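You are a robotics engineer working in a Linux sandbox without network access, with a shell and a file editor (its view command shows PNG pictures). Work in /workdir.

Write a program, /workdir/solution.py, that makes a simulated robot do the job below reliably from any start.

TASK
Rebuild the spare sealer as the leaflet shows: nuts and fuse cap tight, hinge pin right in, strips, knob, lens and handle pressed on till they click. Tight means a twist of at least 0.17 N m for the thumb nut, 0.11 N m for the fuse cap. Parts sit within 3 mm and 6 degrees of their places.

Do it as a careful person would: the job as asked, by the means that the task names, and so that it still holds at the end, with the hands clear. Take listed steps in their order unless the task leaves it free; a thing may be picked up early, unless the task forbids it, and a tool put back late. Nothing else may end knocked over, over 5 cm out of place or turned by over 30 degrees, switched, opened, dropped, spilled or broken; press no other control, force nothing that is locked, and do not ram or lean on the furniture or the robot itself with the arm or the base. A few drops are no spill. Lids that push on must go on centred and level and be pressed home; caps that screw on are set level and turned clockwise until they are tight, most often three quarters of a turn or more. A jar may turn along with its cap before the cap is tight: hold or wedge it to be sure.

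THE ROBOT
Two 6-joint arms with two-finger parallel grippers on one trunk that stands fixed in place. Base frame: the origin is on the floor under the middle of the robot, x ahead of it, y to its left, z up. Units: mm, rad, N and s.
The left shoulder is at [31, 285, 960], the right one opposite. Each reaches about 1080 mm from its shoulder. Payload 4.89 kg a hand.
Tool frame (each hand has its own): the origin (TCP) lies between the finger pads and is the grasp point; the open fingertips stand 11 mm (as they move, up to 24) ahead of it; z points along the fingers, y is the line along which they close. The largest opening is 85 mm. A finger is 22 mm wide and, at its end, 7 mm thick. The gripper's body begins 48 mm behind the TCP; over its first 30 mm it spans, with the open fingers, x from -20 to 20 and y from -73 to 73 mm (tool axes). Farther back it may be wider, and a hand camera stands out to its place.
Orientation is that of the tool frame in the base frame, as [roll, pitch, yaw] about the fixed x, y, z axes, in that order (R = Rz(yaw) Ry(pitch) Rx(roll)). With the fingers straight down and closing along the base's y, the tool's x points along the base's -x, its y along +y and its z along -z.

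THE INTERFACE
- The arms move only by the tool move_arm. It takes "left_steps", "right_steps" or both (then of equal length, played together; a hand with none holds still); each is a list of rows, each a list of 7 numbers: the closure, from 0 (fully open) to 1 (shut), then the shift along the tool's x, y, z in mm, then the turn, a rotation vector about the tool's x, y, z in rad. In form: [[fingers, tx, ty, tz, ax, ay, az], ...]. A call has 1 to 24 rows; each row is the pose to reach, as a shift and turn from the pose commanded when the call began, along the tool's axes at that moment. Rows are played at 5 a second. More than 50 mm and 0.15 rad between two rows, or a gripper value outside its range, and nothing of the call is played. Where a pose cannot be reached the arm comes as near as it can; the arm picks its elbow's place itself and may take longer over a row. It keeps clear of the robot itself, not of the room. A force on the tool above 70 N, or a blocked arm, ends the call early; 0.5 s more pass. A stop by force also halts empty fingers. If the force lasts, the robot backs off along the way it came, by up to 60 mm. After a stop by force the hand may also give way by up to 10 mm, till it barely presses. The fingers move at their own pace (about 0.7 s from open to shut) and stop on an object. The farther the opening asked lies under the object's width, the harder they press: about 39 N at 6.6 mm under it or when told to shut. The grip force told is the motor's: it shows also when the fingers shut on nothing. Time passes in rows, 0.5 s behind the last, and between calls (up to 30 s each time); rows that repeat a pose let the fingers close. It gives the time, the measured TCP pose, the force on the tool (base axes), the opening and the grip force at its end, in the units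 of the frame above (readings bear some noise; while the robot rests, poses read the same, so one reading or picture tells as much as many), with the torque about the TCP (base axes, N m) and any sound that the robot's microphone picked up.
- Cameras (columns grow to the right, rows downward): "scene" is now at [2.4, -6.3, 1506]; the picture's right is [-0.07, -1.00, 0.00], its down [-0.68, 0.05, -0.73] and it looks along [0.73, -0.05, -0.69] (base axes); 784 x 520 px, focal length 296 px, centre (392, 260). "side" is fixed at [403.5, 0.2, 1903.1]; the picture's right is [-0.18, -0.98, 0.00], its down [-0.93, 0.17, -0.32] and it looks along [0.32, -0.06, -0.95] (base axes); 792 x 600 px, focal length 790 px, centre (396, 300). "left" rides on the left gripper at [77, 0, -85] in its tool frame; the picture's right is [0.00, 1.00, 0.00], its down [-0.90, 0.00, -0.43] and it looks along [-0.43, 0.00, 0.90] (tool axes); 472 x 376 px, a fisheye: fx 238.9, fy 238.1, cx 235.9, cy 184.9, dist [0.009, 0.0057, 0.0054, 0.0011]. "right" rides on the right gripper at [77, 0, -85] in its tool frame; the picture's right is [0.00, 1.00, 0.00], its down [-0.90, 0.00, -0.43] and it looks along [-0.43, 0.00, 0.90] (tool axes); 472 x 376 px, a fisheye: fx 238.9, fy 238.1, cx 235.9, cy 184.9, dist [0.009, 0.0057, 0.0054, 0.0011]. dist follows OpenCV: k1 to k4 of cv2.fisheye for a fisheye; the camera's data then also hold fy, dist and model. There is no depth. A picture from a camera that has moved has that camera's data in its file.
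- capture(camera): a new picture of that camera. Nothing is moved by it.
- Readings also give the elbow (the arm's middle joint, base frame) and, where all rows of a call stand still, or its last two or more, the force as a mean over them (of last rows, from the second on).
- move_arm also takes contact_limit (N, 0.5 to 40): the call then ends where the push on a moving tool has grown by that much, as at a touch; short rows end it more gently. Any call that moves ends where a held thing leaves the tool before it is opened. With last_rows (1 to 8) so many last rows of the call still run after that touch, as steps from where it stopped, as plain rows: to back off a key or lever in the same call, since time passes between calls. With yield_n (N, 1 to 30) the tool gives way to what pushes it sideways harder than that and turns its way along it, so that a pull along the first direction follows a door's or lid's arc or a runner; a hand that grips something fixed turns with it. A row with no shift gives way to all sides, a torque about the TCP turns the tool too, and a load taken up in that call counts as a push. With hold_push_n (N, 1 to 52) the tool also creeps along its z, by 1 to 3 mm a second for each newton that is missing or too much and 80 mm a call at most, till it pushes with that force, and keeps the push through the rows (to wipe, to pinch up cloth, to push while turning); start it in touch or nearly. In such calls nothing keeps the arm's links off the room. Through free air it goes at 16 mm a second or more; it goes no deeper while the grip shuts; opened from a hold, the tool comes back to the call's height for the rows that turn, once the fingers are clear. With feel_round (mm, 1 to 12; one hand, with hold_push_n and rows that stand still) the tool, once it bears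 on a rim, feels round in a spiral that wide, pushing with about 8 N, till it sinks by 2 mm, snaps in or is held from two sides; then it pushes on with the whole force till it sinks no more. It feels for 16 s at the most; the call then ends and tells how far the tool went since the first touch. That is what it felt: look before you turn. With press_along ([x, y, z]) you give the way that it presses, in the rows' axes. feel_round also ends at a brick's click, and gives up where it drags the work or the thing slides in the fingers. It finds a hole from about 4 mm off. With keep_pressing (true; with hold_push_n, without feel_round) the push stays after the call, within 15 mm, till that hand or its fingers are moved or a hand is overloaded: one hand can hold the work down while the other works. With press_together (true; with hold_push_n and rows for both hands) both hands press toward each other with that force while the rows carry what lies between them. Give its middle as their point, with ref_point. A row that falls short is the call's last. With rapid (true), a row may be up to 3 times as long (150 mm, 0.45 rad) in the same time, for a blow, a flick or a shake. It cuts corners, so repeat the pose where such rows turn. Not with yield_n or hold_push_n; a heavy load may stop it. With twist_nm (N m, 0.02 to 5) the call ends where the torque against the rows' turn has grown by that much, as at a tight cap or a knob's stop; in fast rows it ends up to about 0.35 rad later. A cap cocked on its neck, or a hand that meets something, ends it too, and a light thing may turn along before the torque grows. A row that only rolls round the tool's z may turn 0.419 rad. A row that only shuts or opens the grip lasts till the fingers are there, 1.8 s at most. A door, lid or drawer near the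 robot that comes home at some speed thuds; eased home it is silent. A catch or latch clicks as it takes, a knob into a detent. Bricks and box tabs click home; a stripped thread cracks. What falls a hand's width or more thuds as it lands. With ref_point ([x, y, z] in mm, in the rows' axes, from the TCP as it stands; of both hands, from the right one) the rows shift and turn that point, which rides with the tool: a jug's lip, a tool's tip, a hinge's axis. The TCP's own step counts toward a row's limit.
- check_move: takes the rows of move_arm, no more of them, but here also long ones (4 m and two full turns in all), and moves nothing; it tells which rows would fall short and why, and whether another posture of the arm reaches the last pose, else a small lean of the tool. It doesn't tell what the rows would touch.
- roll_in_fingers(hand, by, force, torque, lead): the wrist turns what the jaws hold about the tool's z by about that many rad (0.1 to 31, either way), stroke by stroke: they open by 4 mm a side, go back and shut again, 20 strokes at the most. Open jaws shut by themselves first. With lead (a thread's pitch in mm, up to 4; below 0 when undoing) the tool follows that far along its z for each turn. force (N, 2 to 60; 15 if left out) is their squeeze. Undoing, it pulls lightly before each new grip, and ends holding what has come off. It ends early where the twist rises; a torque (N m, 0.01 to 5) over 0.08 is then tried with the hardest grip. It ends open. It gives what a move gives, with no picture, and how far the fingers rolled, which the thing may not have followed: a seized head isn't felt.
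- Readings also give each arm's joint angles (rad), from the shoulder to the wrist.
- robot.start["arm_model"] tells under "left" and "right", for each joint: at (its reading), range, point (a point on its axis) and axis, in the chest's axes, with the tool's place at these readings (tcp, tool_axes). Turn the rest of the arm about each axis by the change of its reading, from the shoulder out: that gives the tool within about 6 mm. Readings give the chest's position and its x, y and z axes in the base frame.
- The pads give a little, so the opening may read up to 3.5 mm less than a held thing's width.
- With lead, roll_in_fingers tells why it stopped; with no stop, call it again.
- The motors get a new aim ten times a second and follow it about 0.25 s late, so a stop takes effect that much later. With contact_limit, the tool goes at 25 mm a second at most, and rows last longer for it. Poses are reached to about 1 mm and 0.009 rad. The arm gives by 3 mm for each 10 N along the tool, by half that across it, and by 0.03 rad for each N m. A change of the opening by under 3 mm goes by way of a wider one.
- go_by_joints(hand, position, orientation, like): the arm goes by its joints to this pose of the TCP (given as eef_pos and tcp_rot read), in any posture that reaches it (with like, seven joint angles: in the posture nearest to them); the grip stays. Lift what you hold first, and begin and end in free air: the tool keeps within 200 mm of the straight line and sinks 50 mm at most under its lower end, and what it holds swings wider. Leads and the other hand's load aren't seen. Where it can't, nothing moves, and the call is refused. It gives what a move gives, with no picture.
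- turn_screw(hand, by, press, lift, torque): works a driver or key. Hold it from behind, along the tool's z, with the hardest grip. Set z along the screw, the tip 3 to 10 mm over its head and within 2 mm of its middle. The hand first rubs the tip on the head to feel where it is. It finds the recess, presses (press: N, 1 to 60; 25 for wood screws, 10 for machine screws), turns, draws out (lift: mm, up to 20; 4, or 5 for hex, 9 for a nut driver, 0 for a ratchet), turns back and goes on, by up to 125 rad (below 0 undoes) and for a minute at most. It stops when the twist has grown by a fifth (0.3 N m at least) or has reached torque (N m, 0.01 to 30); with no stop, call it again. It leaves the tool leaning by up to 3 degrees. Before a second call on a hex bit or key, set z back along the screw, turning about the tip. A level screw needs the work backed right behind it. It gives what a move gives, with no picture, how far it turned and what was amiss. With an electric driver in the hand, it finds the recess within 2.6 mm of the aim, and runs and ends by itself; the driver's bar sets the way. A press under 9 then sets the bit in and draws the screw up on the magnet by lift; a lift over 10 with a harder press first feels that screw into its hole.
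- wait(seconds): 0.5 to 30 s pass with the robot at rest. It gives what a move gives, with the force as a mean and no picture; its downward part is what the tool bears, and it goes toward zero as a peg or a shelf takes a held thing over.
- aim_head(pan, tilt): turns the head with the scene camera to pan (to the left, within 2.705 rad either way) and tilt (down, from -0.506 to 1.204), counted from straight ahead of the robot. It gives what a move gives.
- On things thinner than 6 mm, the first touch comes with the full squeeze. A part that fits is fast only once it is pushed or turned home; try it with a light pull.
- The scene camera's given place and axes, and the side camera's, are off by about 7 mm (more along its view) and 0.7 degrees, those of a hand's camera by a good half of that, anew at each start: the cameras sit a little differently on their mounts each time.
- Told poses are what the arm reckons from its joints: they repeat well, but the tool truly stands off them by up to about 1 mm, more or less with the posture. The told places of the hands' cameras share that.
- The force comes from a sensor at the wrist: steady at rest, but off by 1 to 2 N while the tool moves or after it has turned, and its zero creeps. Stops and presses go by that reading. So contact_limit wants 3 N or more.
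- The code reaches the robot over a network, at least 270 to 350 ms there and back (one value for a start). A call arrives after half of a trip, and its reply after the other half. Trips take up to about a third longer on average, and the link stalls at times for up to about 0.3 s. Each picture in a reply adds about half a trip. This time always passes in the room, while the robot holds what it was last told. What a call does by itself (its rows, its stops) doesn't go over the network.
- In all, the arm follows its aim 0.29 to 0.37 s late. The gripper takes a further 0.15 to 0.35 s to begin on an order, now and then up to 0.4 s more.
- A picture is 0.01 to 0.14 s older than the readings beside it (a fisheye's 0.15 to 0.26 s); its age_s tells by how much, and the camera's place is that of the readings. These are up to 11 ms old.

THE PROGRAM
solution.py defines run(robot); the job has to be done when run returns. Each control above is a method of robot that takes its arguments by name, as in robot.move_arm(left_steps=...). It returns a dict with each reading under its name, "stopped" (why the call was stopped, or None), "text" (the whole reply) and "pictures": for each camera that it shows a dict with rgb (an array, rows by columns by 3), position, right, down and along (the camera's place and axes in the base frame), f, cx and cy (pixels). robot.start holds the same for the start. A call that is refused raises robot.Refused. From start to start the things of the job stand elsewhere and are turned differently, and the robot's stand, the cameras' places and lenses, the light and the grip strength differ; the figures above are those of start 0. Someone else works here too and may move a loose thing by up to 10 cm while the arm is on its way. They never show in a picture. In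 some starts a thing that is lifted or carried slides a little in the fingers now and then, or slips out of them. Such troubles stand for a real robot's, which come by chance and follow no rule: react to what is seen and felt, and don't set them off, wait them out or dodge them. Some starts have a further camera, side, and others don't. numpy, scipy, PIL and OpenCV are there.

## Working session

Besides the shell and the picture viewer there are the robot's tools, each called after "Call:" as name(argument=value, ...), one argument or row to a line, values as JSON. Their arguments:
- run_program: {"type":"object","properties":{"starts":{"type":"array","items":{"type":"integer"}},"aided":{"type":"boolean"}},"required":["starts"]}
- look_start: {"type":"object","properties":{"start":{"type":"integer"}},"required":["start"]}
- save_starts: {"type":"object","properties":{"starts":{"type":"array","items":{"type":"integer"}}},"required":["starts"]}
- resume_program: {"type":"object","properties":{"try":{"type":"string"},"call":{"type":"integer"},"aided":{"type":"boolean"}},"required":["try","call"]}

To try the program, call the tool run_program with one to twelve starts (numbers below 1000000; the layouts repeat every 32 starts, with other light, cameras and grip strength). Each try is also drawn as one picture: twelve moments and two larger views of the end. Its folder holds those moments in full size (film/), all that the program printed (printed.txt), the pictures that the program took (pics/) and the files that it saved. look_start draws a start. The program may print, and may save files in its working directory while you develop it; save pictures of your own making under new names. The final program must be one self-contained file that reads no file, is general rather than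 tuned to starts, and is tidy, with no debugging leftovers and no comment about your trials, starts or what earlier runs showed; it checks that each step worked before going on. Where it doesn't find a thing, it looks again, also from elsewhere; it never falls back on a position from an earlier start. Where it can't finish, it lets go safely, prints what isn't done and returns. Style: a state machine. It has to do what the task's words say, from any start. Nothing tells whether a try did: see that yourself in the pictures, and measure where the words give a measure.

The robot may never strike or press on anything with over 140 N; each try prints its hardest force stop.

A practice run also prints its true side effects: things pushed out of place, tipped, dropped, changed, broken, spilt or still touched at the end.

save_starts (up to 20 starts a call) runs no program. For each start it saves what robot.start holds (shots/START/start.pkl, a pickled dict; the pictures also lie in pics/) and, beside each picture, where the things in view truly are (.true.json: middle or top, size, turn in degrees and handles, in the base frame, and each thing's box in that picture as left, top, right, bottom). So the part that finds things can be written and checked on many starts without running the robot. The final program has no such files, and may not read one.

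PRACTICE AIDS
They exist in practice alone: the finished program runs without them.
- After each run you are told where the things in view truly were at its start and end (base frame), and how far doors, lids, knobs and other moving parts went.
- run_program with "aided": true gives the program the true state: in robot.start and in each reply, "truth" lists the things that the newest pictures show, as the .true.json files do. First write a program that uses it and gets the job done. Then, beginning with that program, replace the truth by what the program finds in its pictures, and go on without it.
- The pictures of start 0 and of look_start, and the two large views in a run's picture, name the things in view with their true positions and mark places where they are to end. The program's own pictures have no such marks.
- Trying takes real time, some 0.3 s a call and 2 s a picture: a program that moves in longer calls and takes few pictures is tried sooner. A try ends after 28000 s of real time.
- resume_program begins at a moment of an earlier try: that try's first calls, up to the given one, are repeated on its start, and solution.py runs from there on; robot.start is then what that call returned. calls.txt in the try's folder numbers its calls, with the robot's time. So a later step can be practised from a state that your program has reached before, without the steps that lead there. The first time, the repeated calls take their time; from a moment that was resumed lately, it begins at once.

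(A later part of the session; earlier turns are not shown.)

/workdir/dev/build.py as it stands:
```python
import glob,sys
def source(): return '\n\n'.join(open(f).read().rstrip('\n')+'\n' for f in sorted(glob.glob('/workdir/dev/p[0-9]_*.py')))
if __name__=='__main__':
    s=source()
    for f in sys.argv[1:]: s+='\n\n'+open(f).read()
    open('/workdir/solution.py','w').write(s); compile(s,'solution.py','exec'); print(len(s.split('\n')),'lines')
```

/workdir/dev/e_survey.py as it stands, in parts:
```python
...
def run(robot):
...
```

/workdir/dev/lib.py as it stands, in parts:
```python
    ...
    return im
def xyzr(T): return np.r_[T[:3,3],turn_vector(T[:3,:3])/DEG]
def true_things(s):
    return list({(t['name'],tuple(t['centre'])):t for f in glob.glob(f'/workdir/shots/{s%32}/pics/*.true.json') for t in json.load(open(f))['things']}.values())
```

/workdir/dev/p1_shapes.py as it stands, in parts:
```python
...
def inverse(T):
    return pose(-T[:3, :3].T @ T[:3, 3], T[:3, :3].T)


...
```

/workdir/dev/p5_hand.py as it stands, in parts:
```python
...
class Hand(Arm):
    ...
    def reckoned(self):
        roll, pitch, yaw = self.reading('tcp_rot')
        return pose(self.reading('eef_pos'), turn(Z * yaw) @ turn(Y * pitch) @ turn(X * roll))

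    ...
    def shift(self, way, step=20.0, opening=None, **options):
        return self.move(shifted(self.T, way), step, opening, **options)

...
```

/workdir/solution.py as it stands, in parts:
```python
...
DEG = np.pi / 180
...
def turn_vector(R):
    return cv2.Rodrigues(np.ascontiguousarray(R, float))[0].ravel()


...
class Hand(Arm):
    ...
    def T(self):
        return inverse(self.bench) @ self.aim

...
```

```bash
cd /workdir && cat dev/p4_plan.py dev/p5_hand.py dev/e_survey.py
```

```text
# --------------------------------------------------------------------------
# Obstacles, as heights over the bench
# --------------------------------------------------------------------------
MAP_X, MAP_Y = np.arange(-420, 460), np.arange(-760, 760)
MARGINS = (1, 3, 5, 9)                     # sideways clearances ...
CRAMPED = np.array([0.0, 0.5, 1.6, 5.0, np.inf])   # ... and the cost of lacking none, one, ... or all of them


def relief(solids):
    """The heights of the solids, in tenths of a mm, on a 1 mm grid."""
    heights = np.zeros((len(MAP_X), len(MAP_Y)), np.int16)
    for shape in (Shape(s) for s in solids if s.colour):
        reach = np.abs(shape.R[0]) @ shape.half[0]
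        i, j = (slice(*np.searchsorted(axis, [c - r, c + r + 1]))
                for axis, c, r in zip((MAP_X, MAP_Y), shape.centre[0], reach))
        grid = lattice(MAP_X[i], MAP_Y[j], 600)
        top = np.maximum(600 - shape.cast(grid.reshape(-1, 3), -Z)[0], 0).reshape(grid.shape[:2])
        heights[i, j] = np.maximum(heights[i, j], top * 10)
    return heights


def cells(points):
    i = np.clip(points[..., 0] + np.float32(0.5 - MAP_X[0]), 0, len(MAP_X) - 1).astype(np.int32)
    j = np.clip(points[..., 1] + np.float32(0.5 - MAP_Y[0]), 0, len(MAP_Y) - 1).astype(np.int32)
    return i * len(MAP_Y) + j


def widened(image, radius):
    shape = cv2.MORPH_ELLIPSE if radius < 10 else cv2.MORPH_RECT
    return cv2.dilate(image, cv2.getStructuringElement(shape, (2 * radius + 1,) * 2))


def carried(tools, points):
    """The same points at each of several poses."""
    tools = tools.astype(np.float32)
    return points.astype(np.float32) @ tools[:, :3, :3].transpose(0, 2, 1) + tools[:, None, :3, 3]


def skin(shape, spacing):
    """Points all over the surface of a shape."""
    found = []
    for s in shape.solids:
        axes = [np.linspace(-1, 1, int(np.ceil(2 * h / spacing)) + 1) for h in s.half]
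        p = np.stack(np.meshgrid(*axes), axis=-1).reshape(-1, 3)
        p = p[np.abs(p).max(1) > 0.999]
        if s.is_round:
            p[:, :2] = unit(p[:, :2]) * np.abs(p[:, :2]).max(1, keepdims=True)
        found.append(apply(s.T, p * s.half))
    points = np.vstack(found)
    return points[shape.distance(points) > -0.4]


@lru_cache(maxsize=64)
def hull(width, play):
    """Points on a gripper that opens from a width by some play; the foremost come first."""
    solids = gripper(width + play).solids
    pads = skin(Shape(*solids[0:2], *solids[6:8]), 7.5) + Z * (tip_ahead(width) - tip_ahead(width + play))
    pads = pads[(pads[:, 2] > tip_ahead(width) - 9) | (np.abs(pads[:, 0]) > 10)]
    inner = pads[np.abs(pads[:, 1]) < (width + play) / 2 + 0.1] * (1, width / max(width + play, 1), 1)
    points = np.vstack([pads, inner, skin(Shape(*solids[2:6], *solids[8:12]), 15), skin(Shape(*solids[12:]), 36)])
    return points[np.argsort(-points[:, 2], kind='stable')].astype(np.float32)


class Terrain:
    def __init__(self, heights):
        layers = [heights]
        for radius in np.diff((0, *MARGINS)):
            layers.append(widened(layers[-1], radius))
        self.near = cv2.merge(layers[1:]).reshape(-1, len(MARGINS))
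        self.wide = widened(layers[-1], 10).ravel()
        self.far = widened(layers[-1], 55).ravel()

    def cramp(self, tools, points):
        """The cost of having so little room at each pose; infinite where the points touch something."""
        lacking = np.zeros(len(tools), int)
        for some in np.split(points, (16, 80, 240, 400)):
            todo = np.flatnonzero(lacking < len(MARGINS))
            for batch in np.array_split(todo, len(todo) // 2000 + 1):
                p = carried(tools[batch], some)
                low = self.near.take(cells(p), axis=0) > (p[..., 2:] * 10 - 12).astype(np.int16)
                lacking[batch] = np.maximum(lacking[batch], low.any(1).sum(1))
        return CRAMPED[lacking]

    def rise(self, tools, points):
        """By how much each pose must be lifted for the points to pass well over everything."""
        p = carried(tools, points)
        return (self.wide[cells(p)] / 10 + 14 - p[..., 2]).max(1)


# --------------------------------------------------------------------------
# What an arm can reach
# --------------------------------------------------------------------------
ARM_BASE = np.array([60.0, -420.0, 960.0])     # of the right arm; the left one is its mirror image
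UPPER_ARM, FOREARM, SIDESTEP, WRIST, TOOL = 425.0, 392.0, 134.0, 100.0, 242.0
ROLL_LIMIT = 2.88
MOST_TILT = 61 * DEG


class Arm:
    def __init__(self, name, bench):
        self.name, self.side = name, 1 if name == 'left' else -1
        self.bench = bench                 # the bench frame in the base frame, as this arm reckons it
        self.mirror = np.array([1, -self.side, 1])

    @property
    def base(self):
        return apply(inverse(self.bench), ARM_BASE * self.mirror)

    def posture(self, tools):
        """For poses of the tool: the last joint's angle, the reach to spare and points in wrist and forearm."""
        tools = self.bench @ tools
        x, z, p = (tools[:, :3, k] * self.mirror for k in (0, 2, 3))
        wrist = p - TOOL * z - ARM_BASE
        pan = np.arctan2(wrist[:, 1], wrist[:, 0]) - np.arcsin(np.minimum(SIDESTEP / norm(wrist[:, :2]), 1))
        across = np.c_[-np.sin(pan), np.cos(pan), 0 * pan]
        out = unit(np.cross(z, across))
        roll = np.arctan2(np.sum(np.cross(x, out) * z, 1), -np.sum(x * out, 1))
        knuckle = wrist - WRIST * out
        end = knuckle - SIDESTEP * across
        spare = np.minimum(UPPER_ARM + FOREARM - norm(end), norm(end) - 230)
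        links = np.stack([wrist, knuckle, end, 0.8 * end], axis=1)
        return roll, spare, apply(inverse(self.bench), (links + ARM_BASE) * self.mirror)

    def strain(self, tools, terrain, retreat=np.zeros(3)):
        """The cost of taking each pose and retreating from it; infinite where the arm cannot."""
        roll, spare, links = self.posture(tools)
        spare = np.minimum(spare, self.posture(pose(retreat) @ tools)[1])
        tilt = np.arccos(np.clip(-tools[:, 2, 2], -1, 1))
        able = (spare > 2) & (np.abs(roll) < ROLL_LIMIT) & (tilt < MOST_TILT)
        able &= (links[..., 2] - 72 > terrain.far[cells(links)] / 10).all(1)
        cost = np.square(tilt / (35 * DEG)) + 1.5 * ramp(spare, 25, 0) ** 2 + 0.06 * roll ** 2
        return np.where(able, cost, np.inf)

    def route(self, start, goal, terrain, points):
        """Poses from above the start to above the goal that keep the points clear and the wrist in range."""
        rolls = self.posture(np.array([start, goal]))[0]
        a, b = start[:3, 2], goal[:3, 2]
        tilt = unit(np.cross(a, b)) * np.arctan2(norm(np.cross(a, b)), a @ b)
        way = goal[:3, 3] - start[:3, 3]
        length = norm(way) + 150 * (norm(tilt) + abs(rolls[1] - rolls[0]))
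        shares = np.linspace(0, 1, int(length / 12) + 2)
        path = np.array([pose(start[:3, 3] + s * way, turn(tilt * s) @ start[:3, :3]) for s in shares])
        spins = self.side * (self.posture(path)[0] - np.interp(shares, (0, 1), rolls))
        path = np.array([T @ flat(0, 0, 0, spin) for T, spin in zip(path, spins)])
        for _ in range(4):
            least = path[:, 2, 3] + terrain.rise(path, points)
            z = np.maximum(path[:, 2, 3], (least - 0.6 * length * np.abs(shares - shares[:, None])).max(1))
            path[:, 2, 3] = np.minimum(np.maximum.accumulate(z), np.maximum.accumulate(z[::-1])[::-1])
            inward = (self.base - path[:, :3, 3])[:, :2]
            lack = np.maximum(4 - self.posture(path)[1], 0) * np.sign(norm(inward) - 600)
            path[:, :2, 3] += 1.1 * lack[:, None] * unit(inward)
        return path

    def viewpoint(self, target, eye, terrain):
        """The tool pose that shows the target from as near the wanted eye as may be, and its cost."""
        target, eye = np.asarray(target, float), np.asarray(eye, float)
        inward = unit((self.base - eye) * (1, 1, 0))
        mounts = np.array([flat(0, 0, 0, a * DEG) @ pose(R=turn(-X * lean)) @ inverse(CAMERA)
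                           for a in range(0, 360, 10) for lean in (0.05, 0.2)])
        tools, costs = [], []
        for back, up in product((0, 20, 45, 80, 120, 180, 260), (0, 40, 90)):
            place = eye + back * inward + up * Z
            along = unit(target - place)
            right = unit(np.cross(X, along))
            tools.append(pose(place, np.c_[right, np.cross(along, right), along]) @ mounts)
            costs.append(np.full(len(mounts), (back + up) / 25))
        tools = np.vstack(tools)
        costs = np.concatenate(costs) + self.strain(tools, terrain)
        able = np.isfinite(costs)
        costs[able] += np.where(terrain.rise(tools[able], hull(OPENING, 0)) > 0, np.inf, 0)
        return tools[costs.argmin()], costs.min()

    def resting(self):
        """A pose drawn back to the arm's own side, high over everything."""
        place = self.base + (260, self.side * 330, 170)
        return pose(place, turn(Z * self.side * 65 * DEG) @ DOWN)


# --------------------------------------------------------------------------
# Choosing how to hold a part
# --------------------------------------------------------------------------
@lru_cache(maxsize=None)
def likenesses(kind):
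    """The turns after which a part looks the same."""
    return np.array([flat(0, 0, 0, 2 * np.pi * k / kind.turns) for k in range(kind.turns)])


@lru_cache(maxsize=None)
def holds(kind):
    """The ways to hold a part: tool pose in its frame, width, cost and a number shared by like directions."""
    found = []
    pitches = np.arange(-180, 180, 7.5) * DEG
    sides = (0,) if kind.turns > 1 else (0, np.pi)
    for family, (grip, side, pitch) in enumerate(product(kind.grips, sides, pitches)):
        length, height = np.ptp(grip.along), np.ptp(grip.up)
        if length > 50 and abs(pitch) > MOST_TILT:
            continue
        face = lattice(np.arange(grip.along[0], grip.along[1] + 1), np.arange(*grip.up, 0.5) + 0.25, 0)
        face = face.reshape(-1, 3)[:, [0, 2, 1]]
        enough = 2 * min(height, 13) * min(length + 1, PAD[0])
        R = turn(Y * pitch) @ turn(Z * side) @ DOWN
        middle = face.mean(0) * (1, 0, 0) + Z * np.clip(np.mean(grip.up) + 30 * np.cos(pitch), *grip.up)
        if length > 50:
            places = [(middle * (0, 0, 1) + X * x, abs(x) * kind.shape.radius / 3000) for x in range(-90, 91, 10)
                      if grip.along[0] <= x <= grip.along[1]]
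        else:
            places = [(middle + R[:, 0] * a, abs(a) / 5) for a in np.array([0, 4, -4, 7, -7]) * (1 + length / 30)]
        for (place, cost), depth in product(places, (2.5, 4, 5.5, 7, 8.5, 10, 11.5, 13.5, 16, 19, 22)):
            tip = place + depth * R[:, 2]
            q = (face - tip) @ R
            touch = np.sum((np.abs(q[:, 0]) < PAD[0] / 2 - 0.5) & (q[:, 2] < 0) & (q[:, 2] > -PAD[1])) / enough
            if touch > 0.48 and tip[2] - PAD[0] / 2 * abs(np.sin(pitch)) > grip.floor:
                G = flat(0, 0, 0, grip.yaw) @ pose(tip - tip_ahead(grip.width) * R[:, 2], R)
                found.append((G, grip.width, cost + 5 * (1 - min(touch, 1)) ** 2 + 0.3 / touch, family))
    G, width, cost, family = (np.array(column) for column in zip(*found))
    behind = hull(OPENING / 2, 0)
    behind = behind[(behind[:, 2] < -45) & (behind[:, 2] > -135) & (np.abs(behind[:, 1]) < 25)]
    free = np.array([kind.shape.distance(apply(T, behind)).min() > 6 for T in G])
    return G[free], width[free], cost[free], family[free]


class Site:
    """A pose of a part, with each arm's best tool pose and its cost for each way of holding it there."""

    def __init__(self, kind, T, arms, terrain, play, retreat, only=None):
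        G, width, own_cost, _ = holds(kind)
        self.T, self.play, self.retreat = T, play, retreat
        self.poses = T @ likenesses(kind)
        up = self.poses[:, 2, :3] @ G[:, :3, :3]
        apt = (-up[..., 2] > np.cos(MOST_TILT)) & (np.abs(up[..., 1]) < 0.2)
        if only is not None:
            apt &= only[:, None]
        hold, like = np.nonzero(apt)
        tools = self.poses[like] @ G[hold]
        strains = [arm.strain(tools, terrain, retreat) for arm in arms]
        able = np.isfinite(strains).any(0)
        cost = own_cost[hold] / 2 + 10 * np.abs(tools[:, 2, 1])
        for w in set(width):
            some = able & (width[hold] == w)
            cost[some] += terrain.cramp(tools[some], hull(w, play))
        eyes = (tools @ CAMERA)[:, :3, 3] + retreat
        cost += 1.5 * (TALL.cast(eyes, apply(T, kind.shape.middle) - eyes).min(0) < 0.9)
        self.cost, self.like = {}, {}
        for arm, strain in zip(arms, strains):
            table = np.full(apt.shape, np.inf)
            table[hold, like] = cost + strain
            self.cost[arm], self.like[arm] = table.min(1), table.argmin(1)

    def part_pose(self, arm, hold):
        return self.poses[self.like[arm][hold]]
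# --------------------------------------------------------------------------
# Moving a hand
# --------------------------------------------------------------------------
class Mishap(Exception):
    """Something did not go as it should; the step is taken up again from a fresh look."""


def between(start, goal, step, angle=0.14):
    """Poses along the straight way to a goal, no farther apart than a step and an angle."""
    way, swing = goal[:3, 3] - start[:3, 3], turn_vector(goal[:3, :3] @ start[:3, :3].T)
    n = int(max(norm(way) / step, norm(swing) / angle)) + 1
    return [pose(start[:3, 3] + way * k / n, turn(swing * k / n) @ start[:3, :3]) for k in range(1, n + 1)]


def apart(A, B):
    """The distance and the angle between two poses."""
    return norm(A[:3, 3] - B[:3, 3]), norm(turn_vector(A[:3, :3] @ B[:3, :3].T))


def thinned(path, step, angle):
    """As few poses along a path as keep within a step and an angle of each other."""
    dense = [T for A, B in zip(path, path[1:]) for T in between(A, B, step / 6, angle / 6)]
    kept = [path[0]]
    for T, following in zip(dense, dense[1:]):
        distance, swing = apart(kept[-1], following)
        if distance > step or swing > angle:
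            kept.append(T)
    return kept[1:] + [path[-1]]


class Hand(Arm):
    def __init__(self, robot, name, bench):
        super().__init__(name, bench)
        self.robot = robot
        self.mount = np.eye(4)             # from the camera's told pose to its true one
        self.reply = robot.start
        self.aim = self.reckoned()         # the commanded pose, in the base frame
        self.opening = min(self.gap, OPENING)

    def reading(self, name):
        return np.asarray(self.reply[f'{self.name}_{name}'], float)

    def reckoned(self):
        roll, pitch, yaw = self.reading('tcp_rot')
        return pose(self.reading('eef_pos'), turn(Z * yaw) @ turn(Y * pitch) @ turn(X * roll))

    @property
    def T(self):
        return inverse(self.bench) @ self.aim

    @property
    def place(self):
        """The measured place of the TCP."""
        return apply(inverse(self.bench), self.reading('eef_pos'))

    @property
    def gap(self):
        return float(self.reading('finger_gap'))

    @property
    def force(self):
        return self.reading('force') @ self.bench[:3, :3]

    def follow(self, poses, opening=None, **options):
        """Play poses as rows. Gives the reason if the call was stopped."""
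        self.opening = self.opening if opening is None else float(np.clip(opening, 0, OPENING))
        for first in range(0, len(poses), 24):
            some = poses[first:first + 24]
            moves = inverse(self.T) @ np.array(some)
            rows = [[1 - self.opening / OPENING, *map(float, (*M[:3, 3], *turn_vector(M[:3, :3])))] for M in moves]
            self.reply = self.robot.move_arm(**{f'{self.name}_steps': rows}, **options)
            self.aim = self.bench @ some[-1]
            distance, angle = apart(self.aim, self.reckoned())
            if self.reply['stopped'] or 'hold_push_n' in options or distance > 12 or angle > 0.06:
                turned = angle > 0.015 or 'feel_round' in options
                self.aim = self.reckoned() if turned else pose(self.reading('eef_pos'), self.aim[:3, :3])
                if self.reply['stopped'] or 'hold_push_n' not in options:
                    return self.reply['stopped'] or 'the arm fell short'
        return None

    def move(self, goal, step=20.0, opening=None, **options):
        return self.follow(between(self.T, goal, step), opening, **options)

    def shift(self, way, step=20.0, opening=None, **options):
        return self.move(shifted(self.T, way), step, opening, **options)

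    def jaws(self, opening):
        self.follow([self.T], opening)

    def push(self, way, force, rows, **options):
        along = [float(a) for a in way @ self.T[:3, :3]]
        return self.follow([self.T] * rows, hold_push_n=force, press_along=along, **options)

    def travel(self, goal, terrain, opening=None, load=None):
        """Go to a pose over the top of everything; load holds points of a carried part, in the tool frame."""
        widths = {round(self.gap), round(self.gap if opening is None else opening)}
        points = np.vstack([hull(min(w, OPENING), 0) for w in widths] + ([] if load is None else [load]))
        path = self.route(self.T, goal, terrain, points)
        angle = 0.3 if load is None else 0.14
        poses = between(self.T, path[0], 25) + thinned(path, 46, angle) + between(path[-1], goal, 15)
        stopped = self.follow(poses + [goal], opening, rapid=load is None)
        if stopped:
            raise Mishap(f'the {self.name} hand was held up: {stopped}')

    def look(self):
        picture = self.robot.capture(camera=self.name)['pictures'][self.name]
        told = camera_pose(picture)
        self.aim = told @ inverse(CAMERA)
        fingers = Shape(*gripper(min(self.gap, OPENING)).moved(inverse(CAMERA @ self.mount))[:14])
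        return View(picture, inverse(self.bench) @ told @ self.mount, fingers)

    def calibrate(self, views, sigma, reaches):
        """Fit this arm's bench frame (x, y, z, yaw) and its camera's mount to views of the sealer."""
        def placed(x):
            return self.bench @ flat(*x[:4]), pose(x[4:7] + self.mount[:3, 3], turn(x[7:]) @ self.mount[:3, :3])

        def cameras(x):
            bench, mount = placed(x)
            return [inverse(bench) @ view.told @ mount for view in views]

        x, support, _ = adjust(LANDMARKS, views, cameras, (*sigma, 3, 3, 6, 0.007, 0.007, 0.007), reaches, None, 330)
        for view, C in zip(views, cameras(x)):
            view.C = C
        self.bench, self.mount = placed(x)
        return support
import sys,pickle,time
np.set_printoptions(precision=2,suppress=True,linewidth=170)
NEAR = (((-90, 110, 300), (-50, 60, 50)), ((-95, 130, 175), (0, 110, 50)), ((-5, 205, 190), (0, 115, 50)),
        ((100, 130, 220), (55, 110, 30)), ((-10, 25, 185), (0, 120, 50)))
WIDE = (((-170, 90, 260), (-160, 90, 0)), ((-320, 100, 240), (-220, 100, 0)), ((-230, 290, 240), (-170, 290, 0)),
        ((-180, 480, 270), (-140, 470, 0)), ((40, 470, 270), (40, 470, 0)), ((110, 290, 250), (90, 290, 0)))
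def run(robot):
    sys.stdout=open('log.txt','w',buffering=1)
    d=robot.start; pan=d['head pan, tilt'][0]
    B=flat(0,0,740,pan)@flat(860,0,0)
    vs=[View(p,inverse(B)@camera_pose(p),Shape(*gripper(85).moved(inverse(CAMERA))[:14]) if k!='scene' else None) for k,p in d['pictures'].items() if k!='side']
    A=Atlas(vs,(-600,400),(-700,700),10,farthest=2000)
    c=A.propose(LANDMARKS,[flat(0,0,0,a*DEG) for a in range(-90,90,6)],2)
    m=max((match(LANDMARKS,T,vs,(20,20,0,0,0,.1),COARSE,farthest=2000) for T in c),key=lambda m:m.support)
    S=B@m.T
    for v in vs:
        v.C=inverse(m.T)@v.C
        v.C=inverse(match(LANDMARKS,np.eye(4),[v],(5,5,5,.012,.012,.012),COARSE,centre=v.C[:3,3],farthest=2000).T)@v.C
    L=max((match(LEAFLET,flat(140,y,0),vs,(80,80,0,0,0,.3),(25,18,12)+COARSE,Shape(BODY),farthest=2000) for y in (-60,60)),key=lambda m:m.support)
    print(xyzr(S),xyzr(L.T),list(d['pictures']))
    H=widened(relief([*FIXTURES.solids,*LEAFLET.moved(L.T)]),20); H=np.maximum(H,650)
    ter=Terrain(H)
    hands=[Hand(robot,n,S) for n in('right','left')]
    hands[1].travel(hands[1].resting(),ter)
    data=[]
    for h in hands:
        for i,(e,t) in enumerate(NEAR+WIDE):
            k=np.array([1,h.side,1]); T,c=h.viewpoint(k*t,k*e,ter)
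            if not np.isfinite(c): print('none',i); continue
            try: h.travel(T,ter,85)
            except Mishap as ex: print(ex,h.reply['text'][-300:])
            for rep in range(2 if i in(2,4) else 1):
                p=robot.capture(camera=h.name)['pictures'][h.name]; data.append(dict(p,hand=h.name,i=i,rep=rep,aim=h.aim))
                print(h.name,i,round(c,1),h.reply['time'],xyzr(inverse(h.aim)@camera_pose(p)@inverse(CAMERA)),(T@CAMERA)[:3,3],h.posture(T[None])[0])
            h.aim=camera_pose(p)@inverse(CAMERA)
        if h.side<0: h.travel(h.resting(),ter)
    pickle.dump(dict(S=S,L=L.T,data=data,start={k:v for k,v in d['pictures'].items() if k!='side'}),open('survey.pkl','wb'))
    print('cpu',time.process_time())
```

```bash
cd /workdir && python3 - <<'E'
s=open('dev/e_survey.py').read()
s=s.replace("def run(robot):","def xyzr(T): return np.r_[T[:3,3],turn_vector(T[:3,:3])/DEG]\ndef run(robot):")
open('dev/e_survey.py','w').write(s)
E
python3 dev/build.py dev/e_survey.py; ls runs; python3 -m pyflakes solution.py 2>&1 | head
```

```text
1082 lines
003_start0
004_start0
004_start2
004_start5
005_start2
005_start34
005_start66
006_start6
007_start0
007_start11
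007_start12
007_start13
007_start21
007_start22
007_start24
007_start25
007_start26
007_start5
007_start7
007_start9
python3.13: No module named pyflakes
```

Call:
run_program(
  starts=[0],
  aided=true,
)

```text
start 0: the program ran to its end; ended at 90 s after 51 calls; force stops 0; side effects: none; picture: runs/008_start0/film.png
truly, at the start (base frame, mm): ceramic bush middle [885.0, -496.0, 747.0], turned -21.0 degrees; ceramic bush middle [875.0, -335.0, 747.0], turned -55.0 degrees; insulating bar middle [769.0, -331.0, 749.0], turned -101.0 degrees; heating element middle [694.0, -111.0, 757.0], turned -88.0 degrees; glass cloth cover middle [837.0, 164.0, 749.0], turned 5.0 degrees; timer module middle [783.0, 271.0, 757.0], turned 180.0 degrees; cartridge fuse middle [675.0, -366.0, 759.0], turned -90.0 degrees; rubber buffer middle [838.0, -371.0, 761.0], turned 0.0 degrees; spare sealer arm middle [650.0, -112.0, 776.0], turned -90.0 degrees; hinge pin middle [661.0, -440.0, 756.0], turned -87.0 degrees; thumb nut middle [1060.0, -359.0, 746.0], turned 96.0 degrees; thumb nut middle [876.0, -446.0, 746.0], turned -41.0 degrees; clamp strip middle [840.0, 225.0, 753.0], turned 0.0 degrees; clamp strip middle [974.0, 323.0, 753.0], turned -26.0 degrees; timer knob middle [721.0, -493.0, 749.0], turned 157.0 degrees; fuse cap middle [815.0, -497.0, 754.0], turned 40.0 degrees
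truly, at the end (base frame, mm): ceramic bush middle [885.0, -496.0, 747.0], turned -21.0 degrees; ceramic bush middle [875.0, -335.0, 747.0], turned -55.0 degrees; insulating bar middle [769.0, -331.0, 749.0], turned -101.0 degrees; heating element middle [694.0, -111.0, 757.0], turned -88.0 degrees; glass cloth cover middle [837.0, 164.0, 749.0], turned 5.0 degrees; timer module middle [783.0, 271.0, 757.0], turned 180.0 degrees; cartridge fuse middle [675.0, -366.0, 759.0], turned -90.0 degrees; rubber buffer middle [838.0, -371.0, 761.0], turned 0.0 degrees; spare sealer arm middle [650.0, -112.0, 776.0], turned -90.0 degrees; hinge pin middle [661.0, -440.0, 756.0], turned -87.0 degrees; thumb nut middle [1060.0, -359.0, 746.0], turned 96.0 degrees; thumb nut middle [876.0, -446.0, 746.0], turned -41.0 degrees; clamp strip middle [840.0, 225.0, 753.0], turned 0.0 degrees; clamp strip middle [974.0, 323.0, 753.0], turned -26.0 degrees; timer knob middle [721.0, -493.0, 749.0], turned 157.0 degrees; fuse cap middle [815.0, -497.0, 754.0], turned 40.0 degrees
```

```bash
cd /workdir && cat runs/008_start0/log.txt; ls runs/008_start0/pics | head -40; cat dev/sheet.py
```

```text
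[ 863.39 -112.97  740.      0.      0.     -0.09] [133.11  36.26   0.     0.     0.    11.21] ['scene', 'right', 'left', 'side']
right 0 0.0 8.9 [-0.77  1.12  0.22 -0.19 -0.1   0.06] [ -90. -110.  300.] [-0.55]
right 1 0.5 11.5 [-0.1   0.11 -0.06  0.23  0.15 -0.09] [ -95. -130.  175.] [-0.35]
right 2 0.4 14.3 [ 0.23 -0.48  0.04 -0.   -0.23 -0.04] [  -5. -205.  190.] [-1.56]
right 2 0.4 14.3 [ 0.24 -0.39  0.04  0.01 -0.23 -0.04] [  -5. -205.  190.] [-1.56]
right 3 0.3 17.7 [-0.47  0.08 -0.11  0.02 -0.1   0.18] [ 100. -130.  220.] [-2.35]
right 4 0.5 22.7 [-0.58  0.21  0.36 -0.27 -0.26 -0.01] [-10. -25. 185.] [1.71]
right 4 0.5 22.7 [-0.54  0.21  0.46 -0.26 -0.26 -0.02] [-10. -25. 185.] [1.71]
right 5 0.1 26.4 [ 0.33 -0.41 -0.9  -0.2   0.35 -0.15] [-170.  -90.  260.] [0.11]
right 6 0.0 29.4 [-0.26  0.62  1.34  0.03 -0.27 -0.16] [-320. -100.  240.] [0.13]
right 7 0.0 32.5 [ 1.17 -0.66 -0.79  0.33  0.24  0.13] [-230. -290.  240.] [-0.18]
right 8 0.0 35.6 [-0.62 -0.37  0.62 -0.24 -0.17  0.13] [-180. -480.  270.] [-0.43]
right 9 0.3 39.1 [ 0.69 -0.15 -0.06  0.15  0.08 -0.15] [  40. -470.  270.] [1.26]
right 10 0.3 42.1 [ 0.32  0.19  0.72 -0.05 -0.15  0.06] [ 110. -290.  250.] [1.86]
left 0 0.1 54.9 [ 0.63  0.46  0.02  0.13 -0.13 -0.04] [-90. 110. 300.] [-0.91]
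left 1 0.2 57.8 [ 0.29  0.4  -0.13 -0.21 -0.05  0.33] [-95. 130. 175.] [0.06]
left 2 0.2 61.0 [-0.82 -0.06  0.06 -0.23 -0.17 -0.47] [ -5. 205. 190.] [-1.26]
left 2 0.2 61.0 [-0.92 -0.05  0.07 -0.23 -0.17 -0.48] [ -5. 205. 190.] [-1.26]
left 3 0.6 64.8 [-0.35 -0.94 -0.02 -0.18 -0.15  0.19] [100. 130. 220.] [-2.83]
left 4 0.5 70.5 [-0.01 -1.1   0.06 -0.01 -0.24  0.16] [-10.  25. 185.] [2.09]
left 4 0.5 70.5 [-0.01 -1.11  0.07 -0.01 -0.23  0.16] [-10.  25. 185.] [2.09]
left 5 0.1 74.4 [-0.02 -1.02  0.15  0.16 -0.14 -0.21] [-170.   90.  260.] [0.23]
left 6 0.0 77.3 [ 0.29  0.75 -0.08 -0.07  0.09  0.08] [-320.  100.  240.] [0.47]
left 7 0.0 80.4 [-0.26 -0.64 -0.43 -0.04  0.12  0.08] [-230.  290.  240.] [0.16]
left 8 0.0 83.2 [ 1.03  0.32  0.05  0.   -0.12 -0.03] [-180.  480.  270.] [-0.27]
left 9 0.2 86.5 [-0.37 -0.3   0.23 -0.18  0.02  0.04] [ 40. 470. 270.] [1.17]
left 10 0.4 89.8 [ 0.29 -0.56 -0.16  0.09 -0.09  0.04] [110. 290. 250.] [2.12]
cpu 2.21121698
000_left.json
000_left.png
000_right.json
000_right.png
000_scene.json
000_scene.png
000_side.json
000_side.png
004_right.json
004_right.png
007_right.json
007_right.png
009_right.json
009_right.png
010_right.json
010_right.png
013_right.json
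013_right.png
016_right.json
016_right.png
017_right.json
017_right.png
019_right.json
019_right.png
022_right.json
022_right.png
024_right.json
024_right.png
027_right.json
027_right.png
029_right.json
029_right.png
032_right.json
032_right.png
038_left.json
038_left.png
040_left.json
040_left.png
043_left.json
043_left.png
import sys,pickle,cv2,numpy as np
def load(f):
    return pickle.load(open(f,'rb'))['rgb'][...,::-1].copy() if f.endswith('pkl') else cv2.imread(f)
def sheet(ims,cols,scale=1,names=None):
    o=[]
    for i,im in enumerate(ims):
        im=cv2.resize(im,None,fx=scale,fy=scale,interpolation=cv2.INTER_CUBIC if scale>=1 else cv2.INTER_AREA)
        if names: cv2.putText(im,names[i],(4,14),0,0.45,(0,255,255),1)
        o.append(im)
    H=max(i.shape[0] for i in o);W=max(i.shape[1] for i in o)
    o=[np.pad(i,((0,H-i.shape[0]),(0,W-i.shape[1]),(0,0))) for i in o]
    while len(o)%cols:o.append(o[0]*0)
    return np.vstack([np.hstack(o[i:i+cols]) for i in range(0,len(o),cols)])
if __name__=='__main__':
    out,cols,scale,*fs=sys.argv[1:]
    cv2.imwrite(out,sheet([load(f) for f in fs],int(cols),float(scale),[f.replace('runs/','').replace('pics/','')[:-4] for f in fs]))
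```

View /workdir/runs/008_start0/film.png

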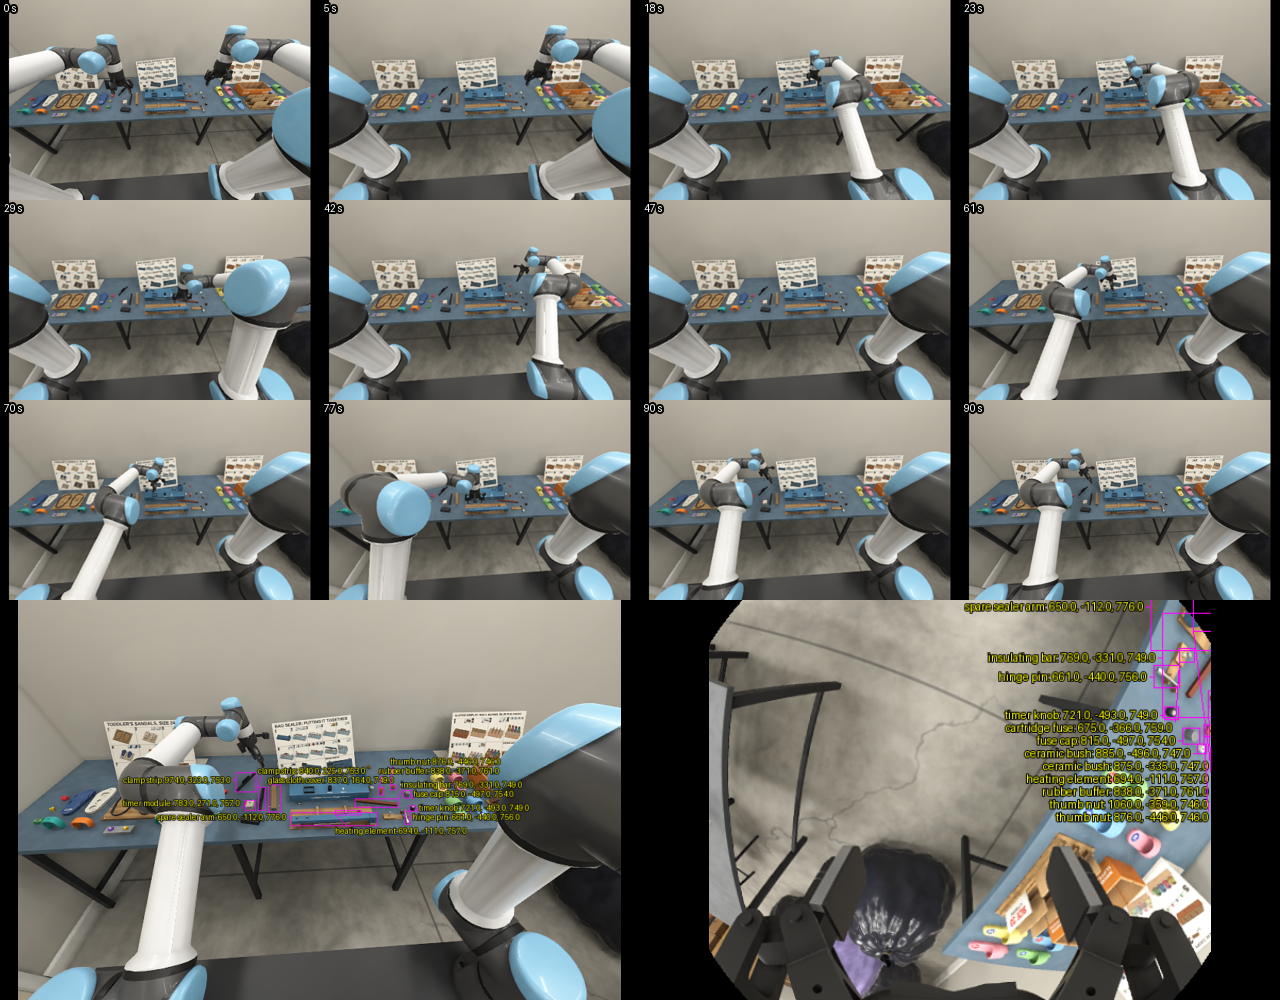

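```bash
cd /workdir && python3 - <<'E'
s=open('dev/e_survey.py').read()
s=s.replace("    print('cpu',time.process_time())","""    print('cpu',time.process_time())
    if abs(S[1,3]+160)<20 or abs(S[1,3]-500)<30:
        for w in [(0,0,0),(0,0,0),(.5,0,0),(0,.5,0),(2,0,0),(0,2,0),(-5,0,0),(0,0,5),(0,0,20),(0,0,-20),(0,0,20),(0,0,-20),(-60,0,0),(60,0,0),(0,0,0)]:
            h.shift(np.array(w,float))
            print(w,xyzr(inverse(h.aim)@h.reckoned()),h.reckoned()[:3,3]-h.aim[:3,3],h.reply['time'])
""")
open('dev/e_survey.py','w').write(s)
E
python3 dev/build.py dev/e_survey.py
```

```text
1087 lines
```

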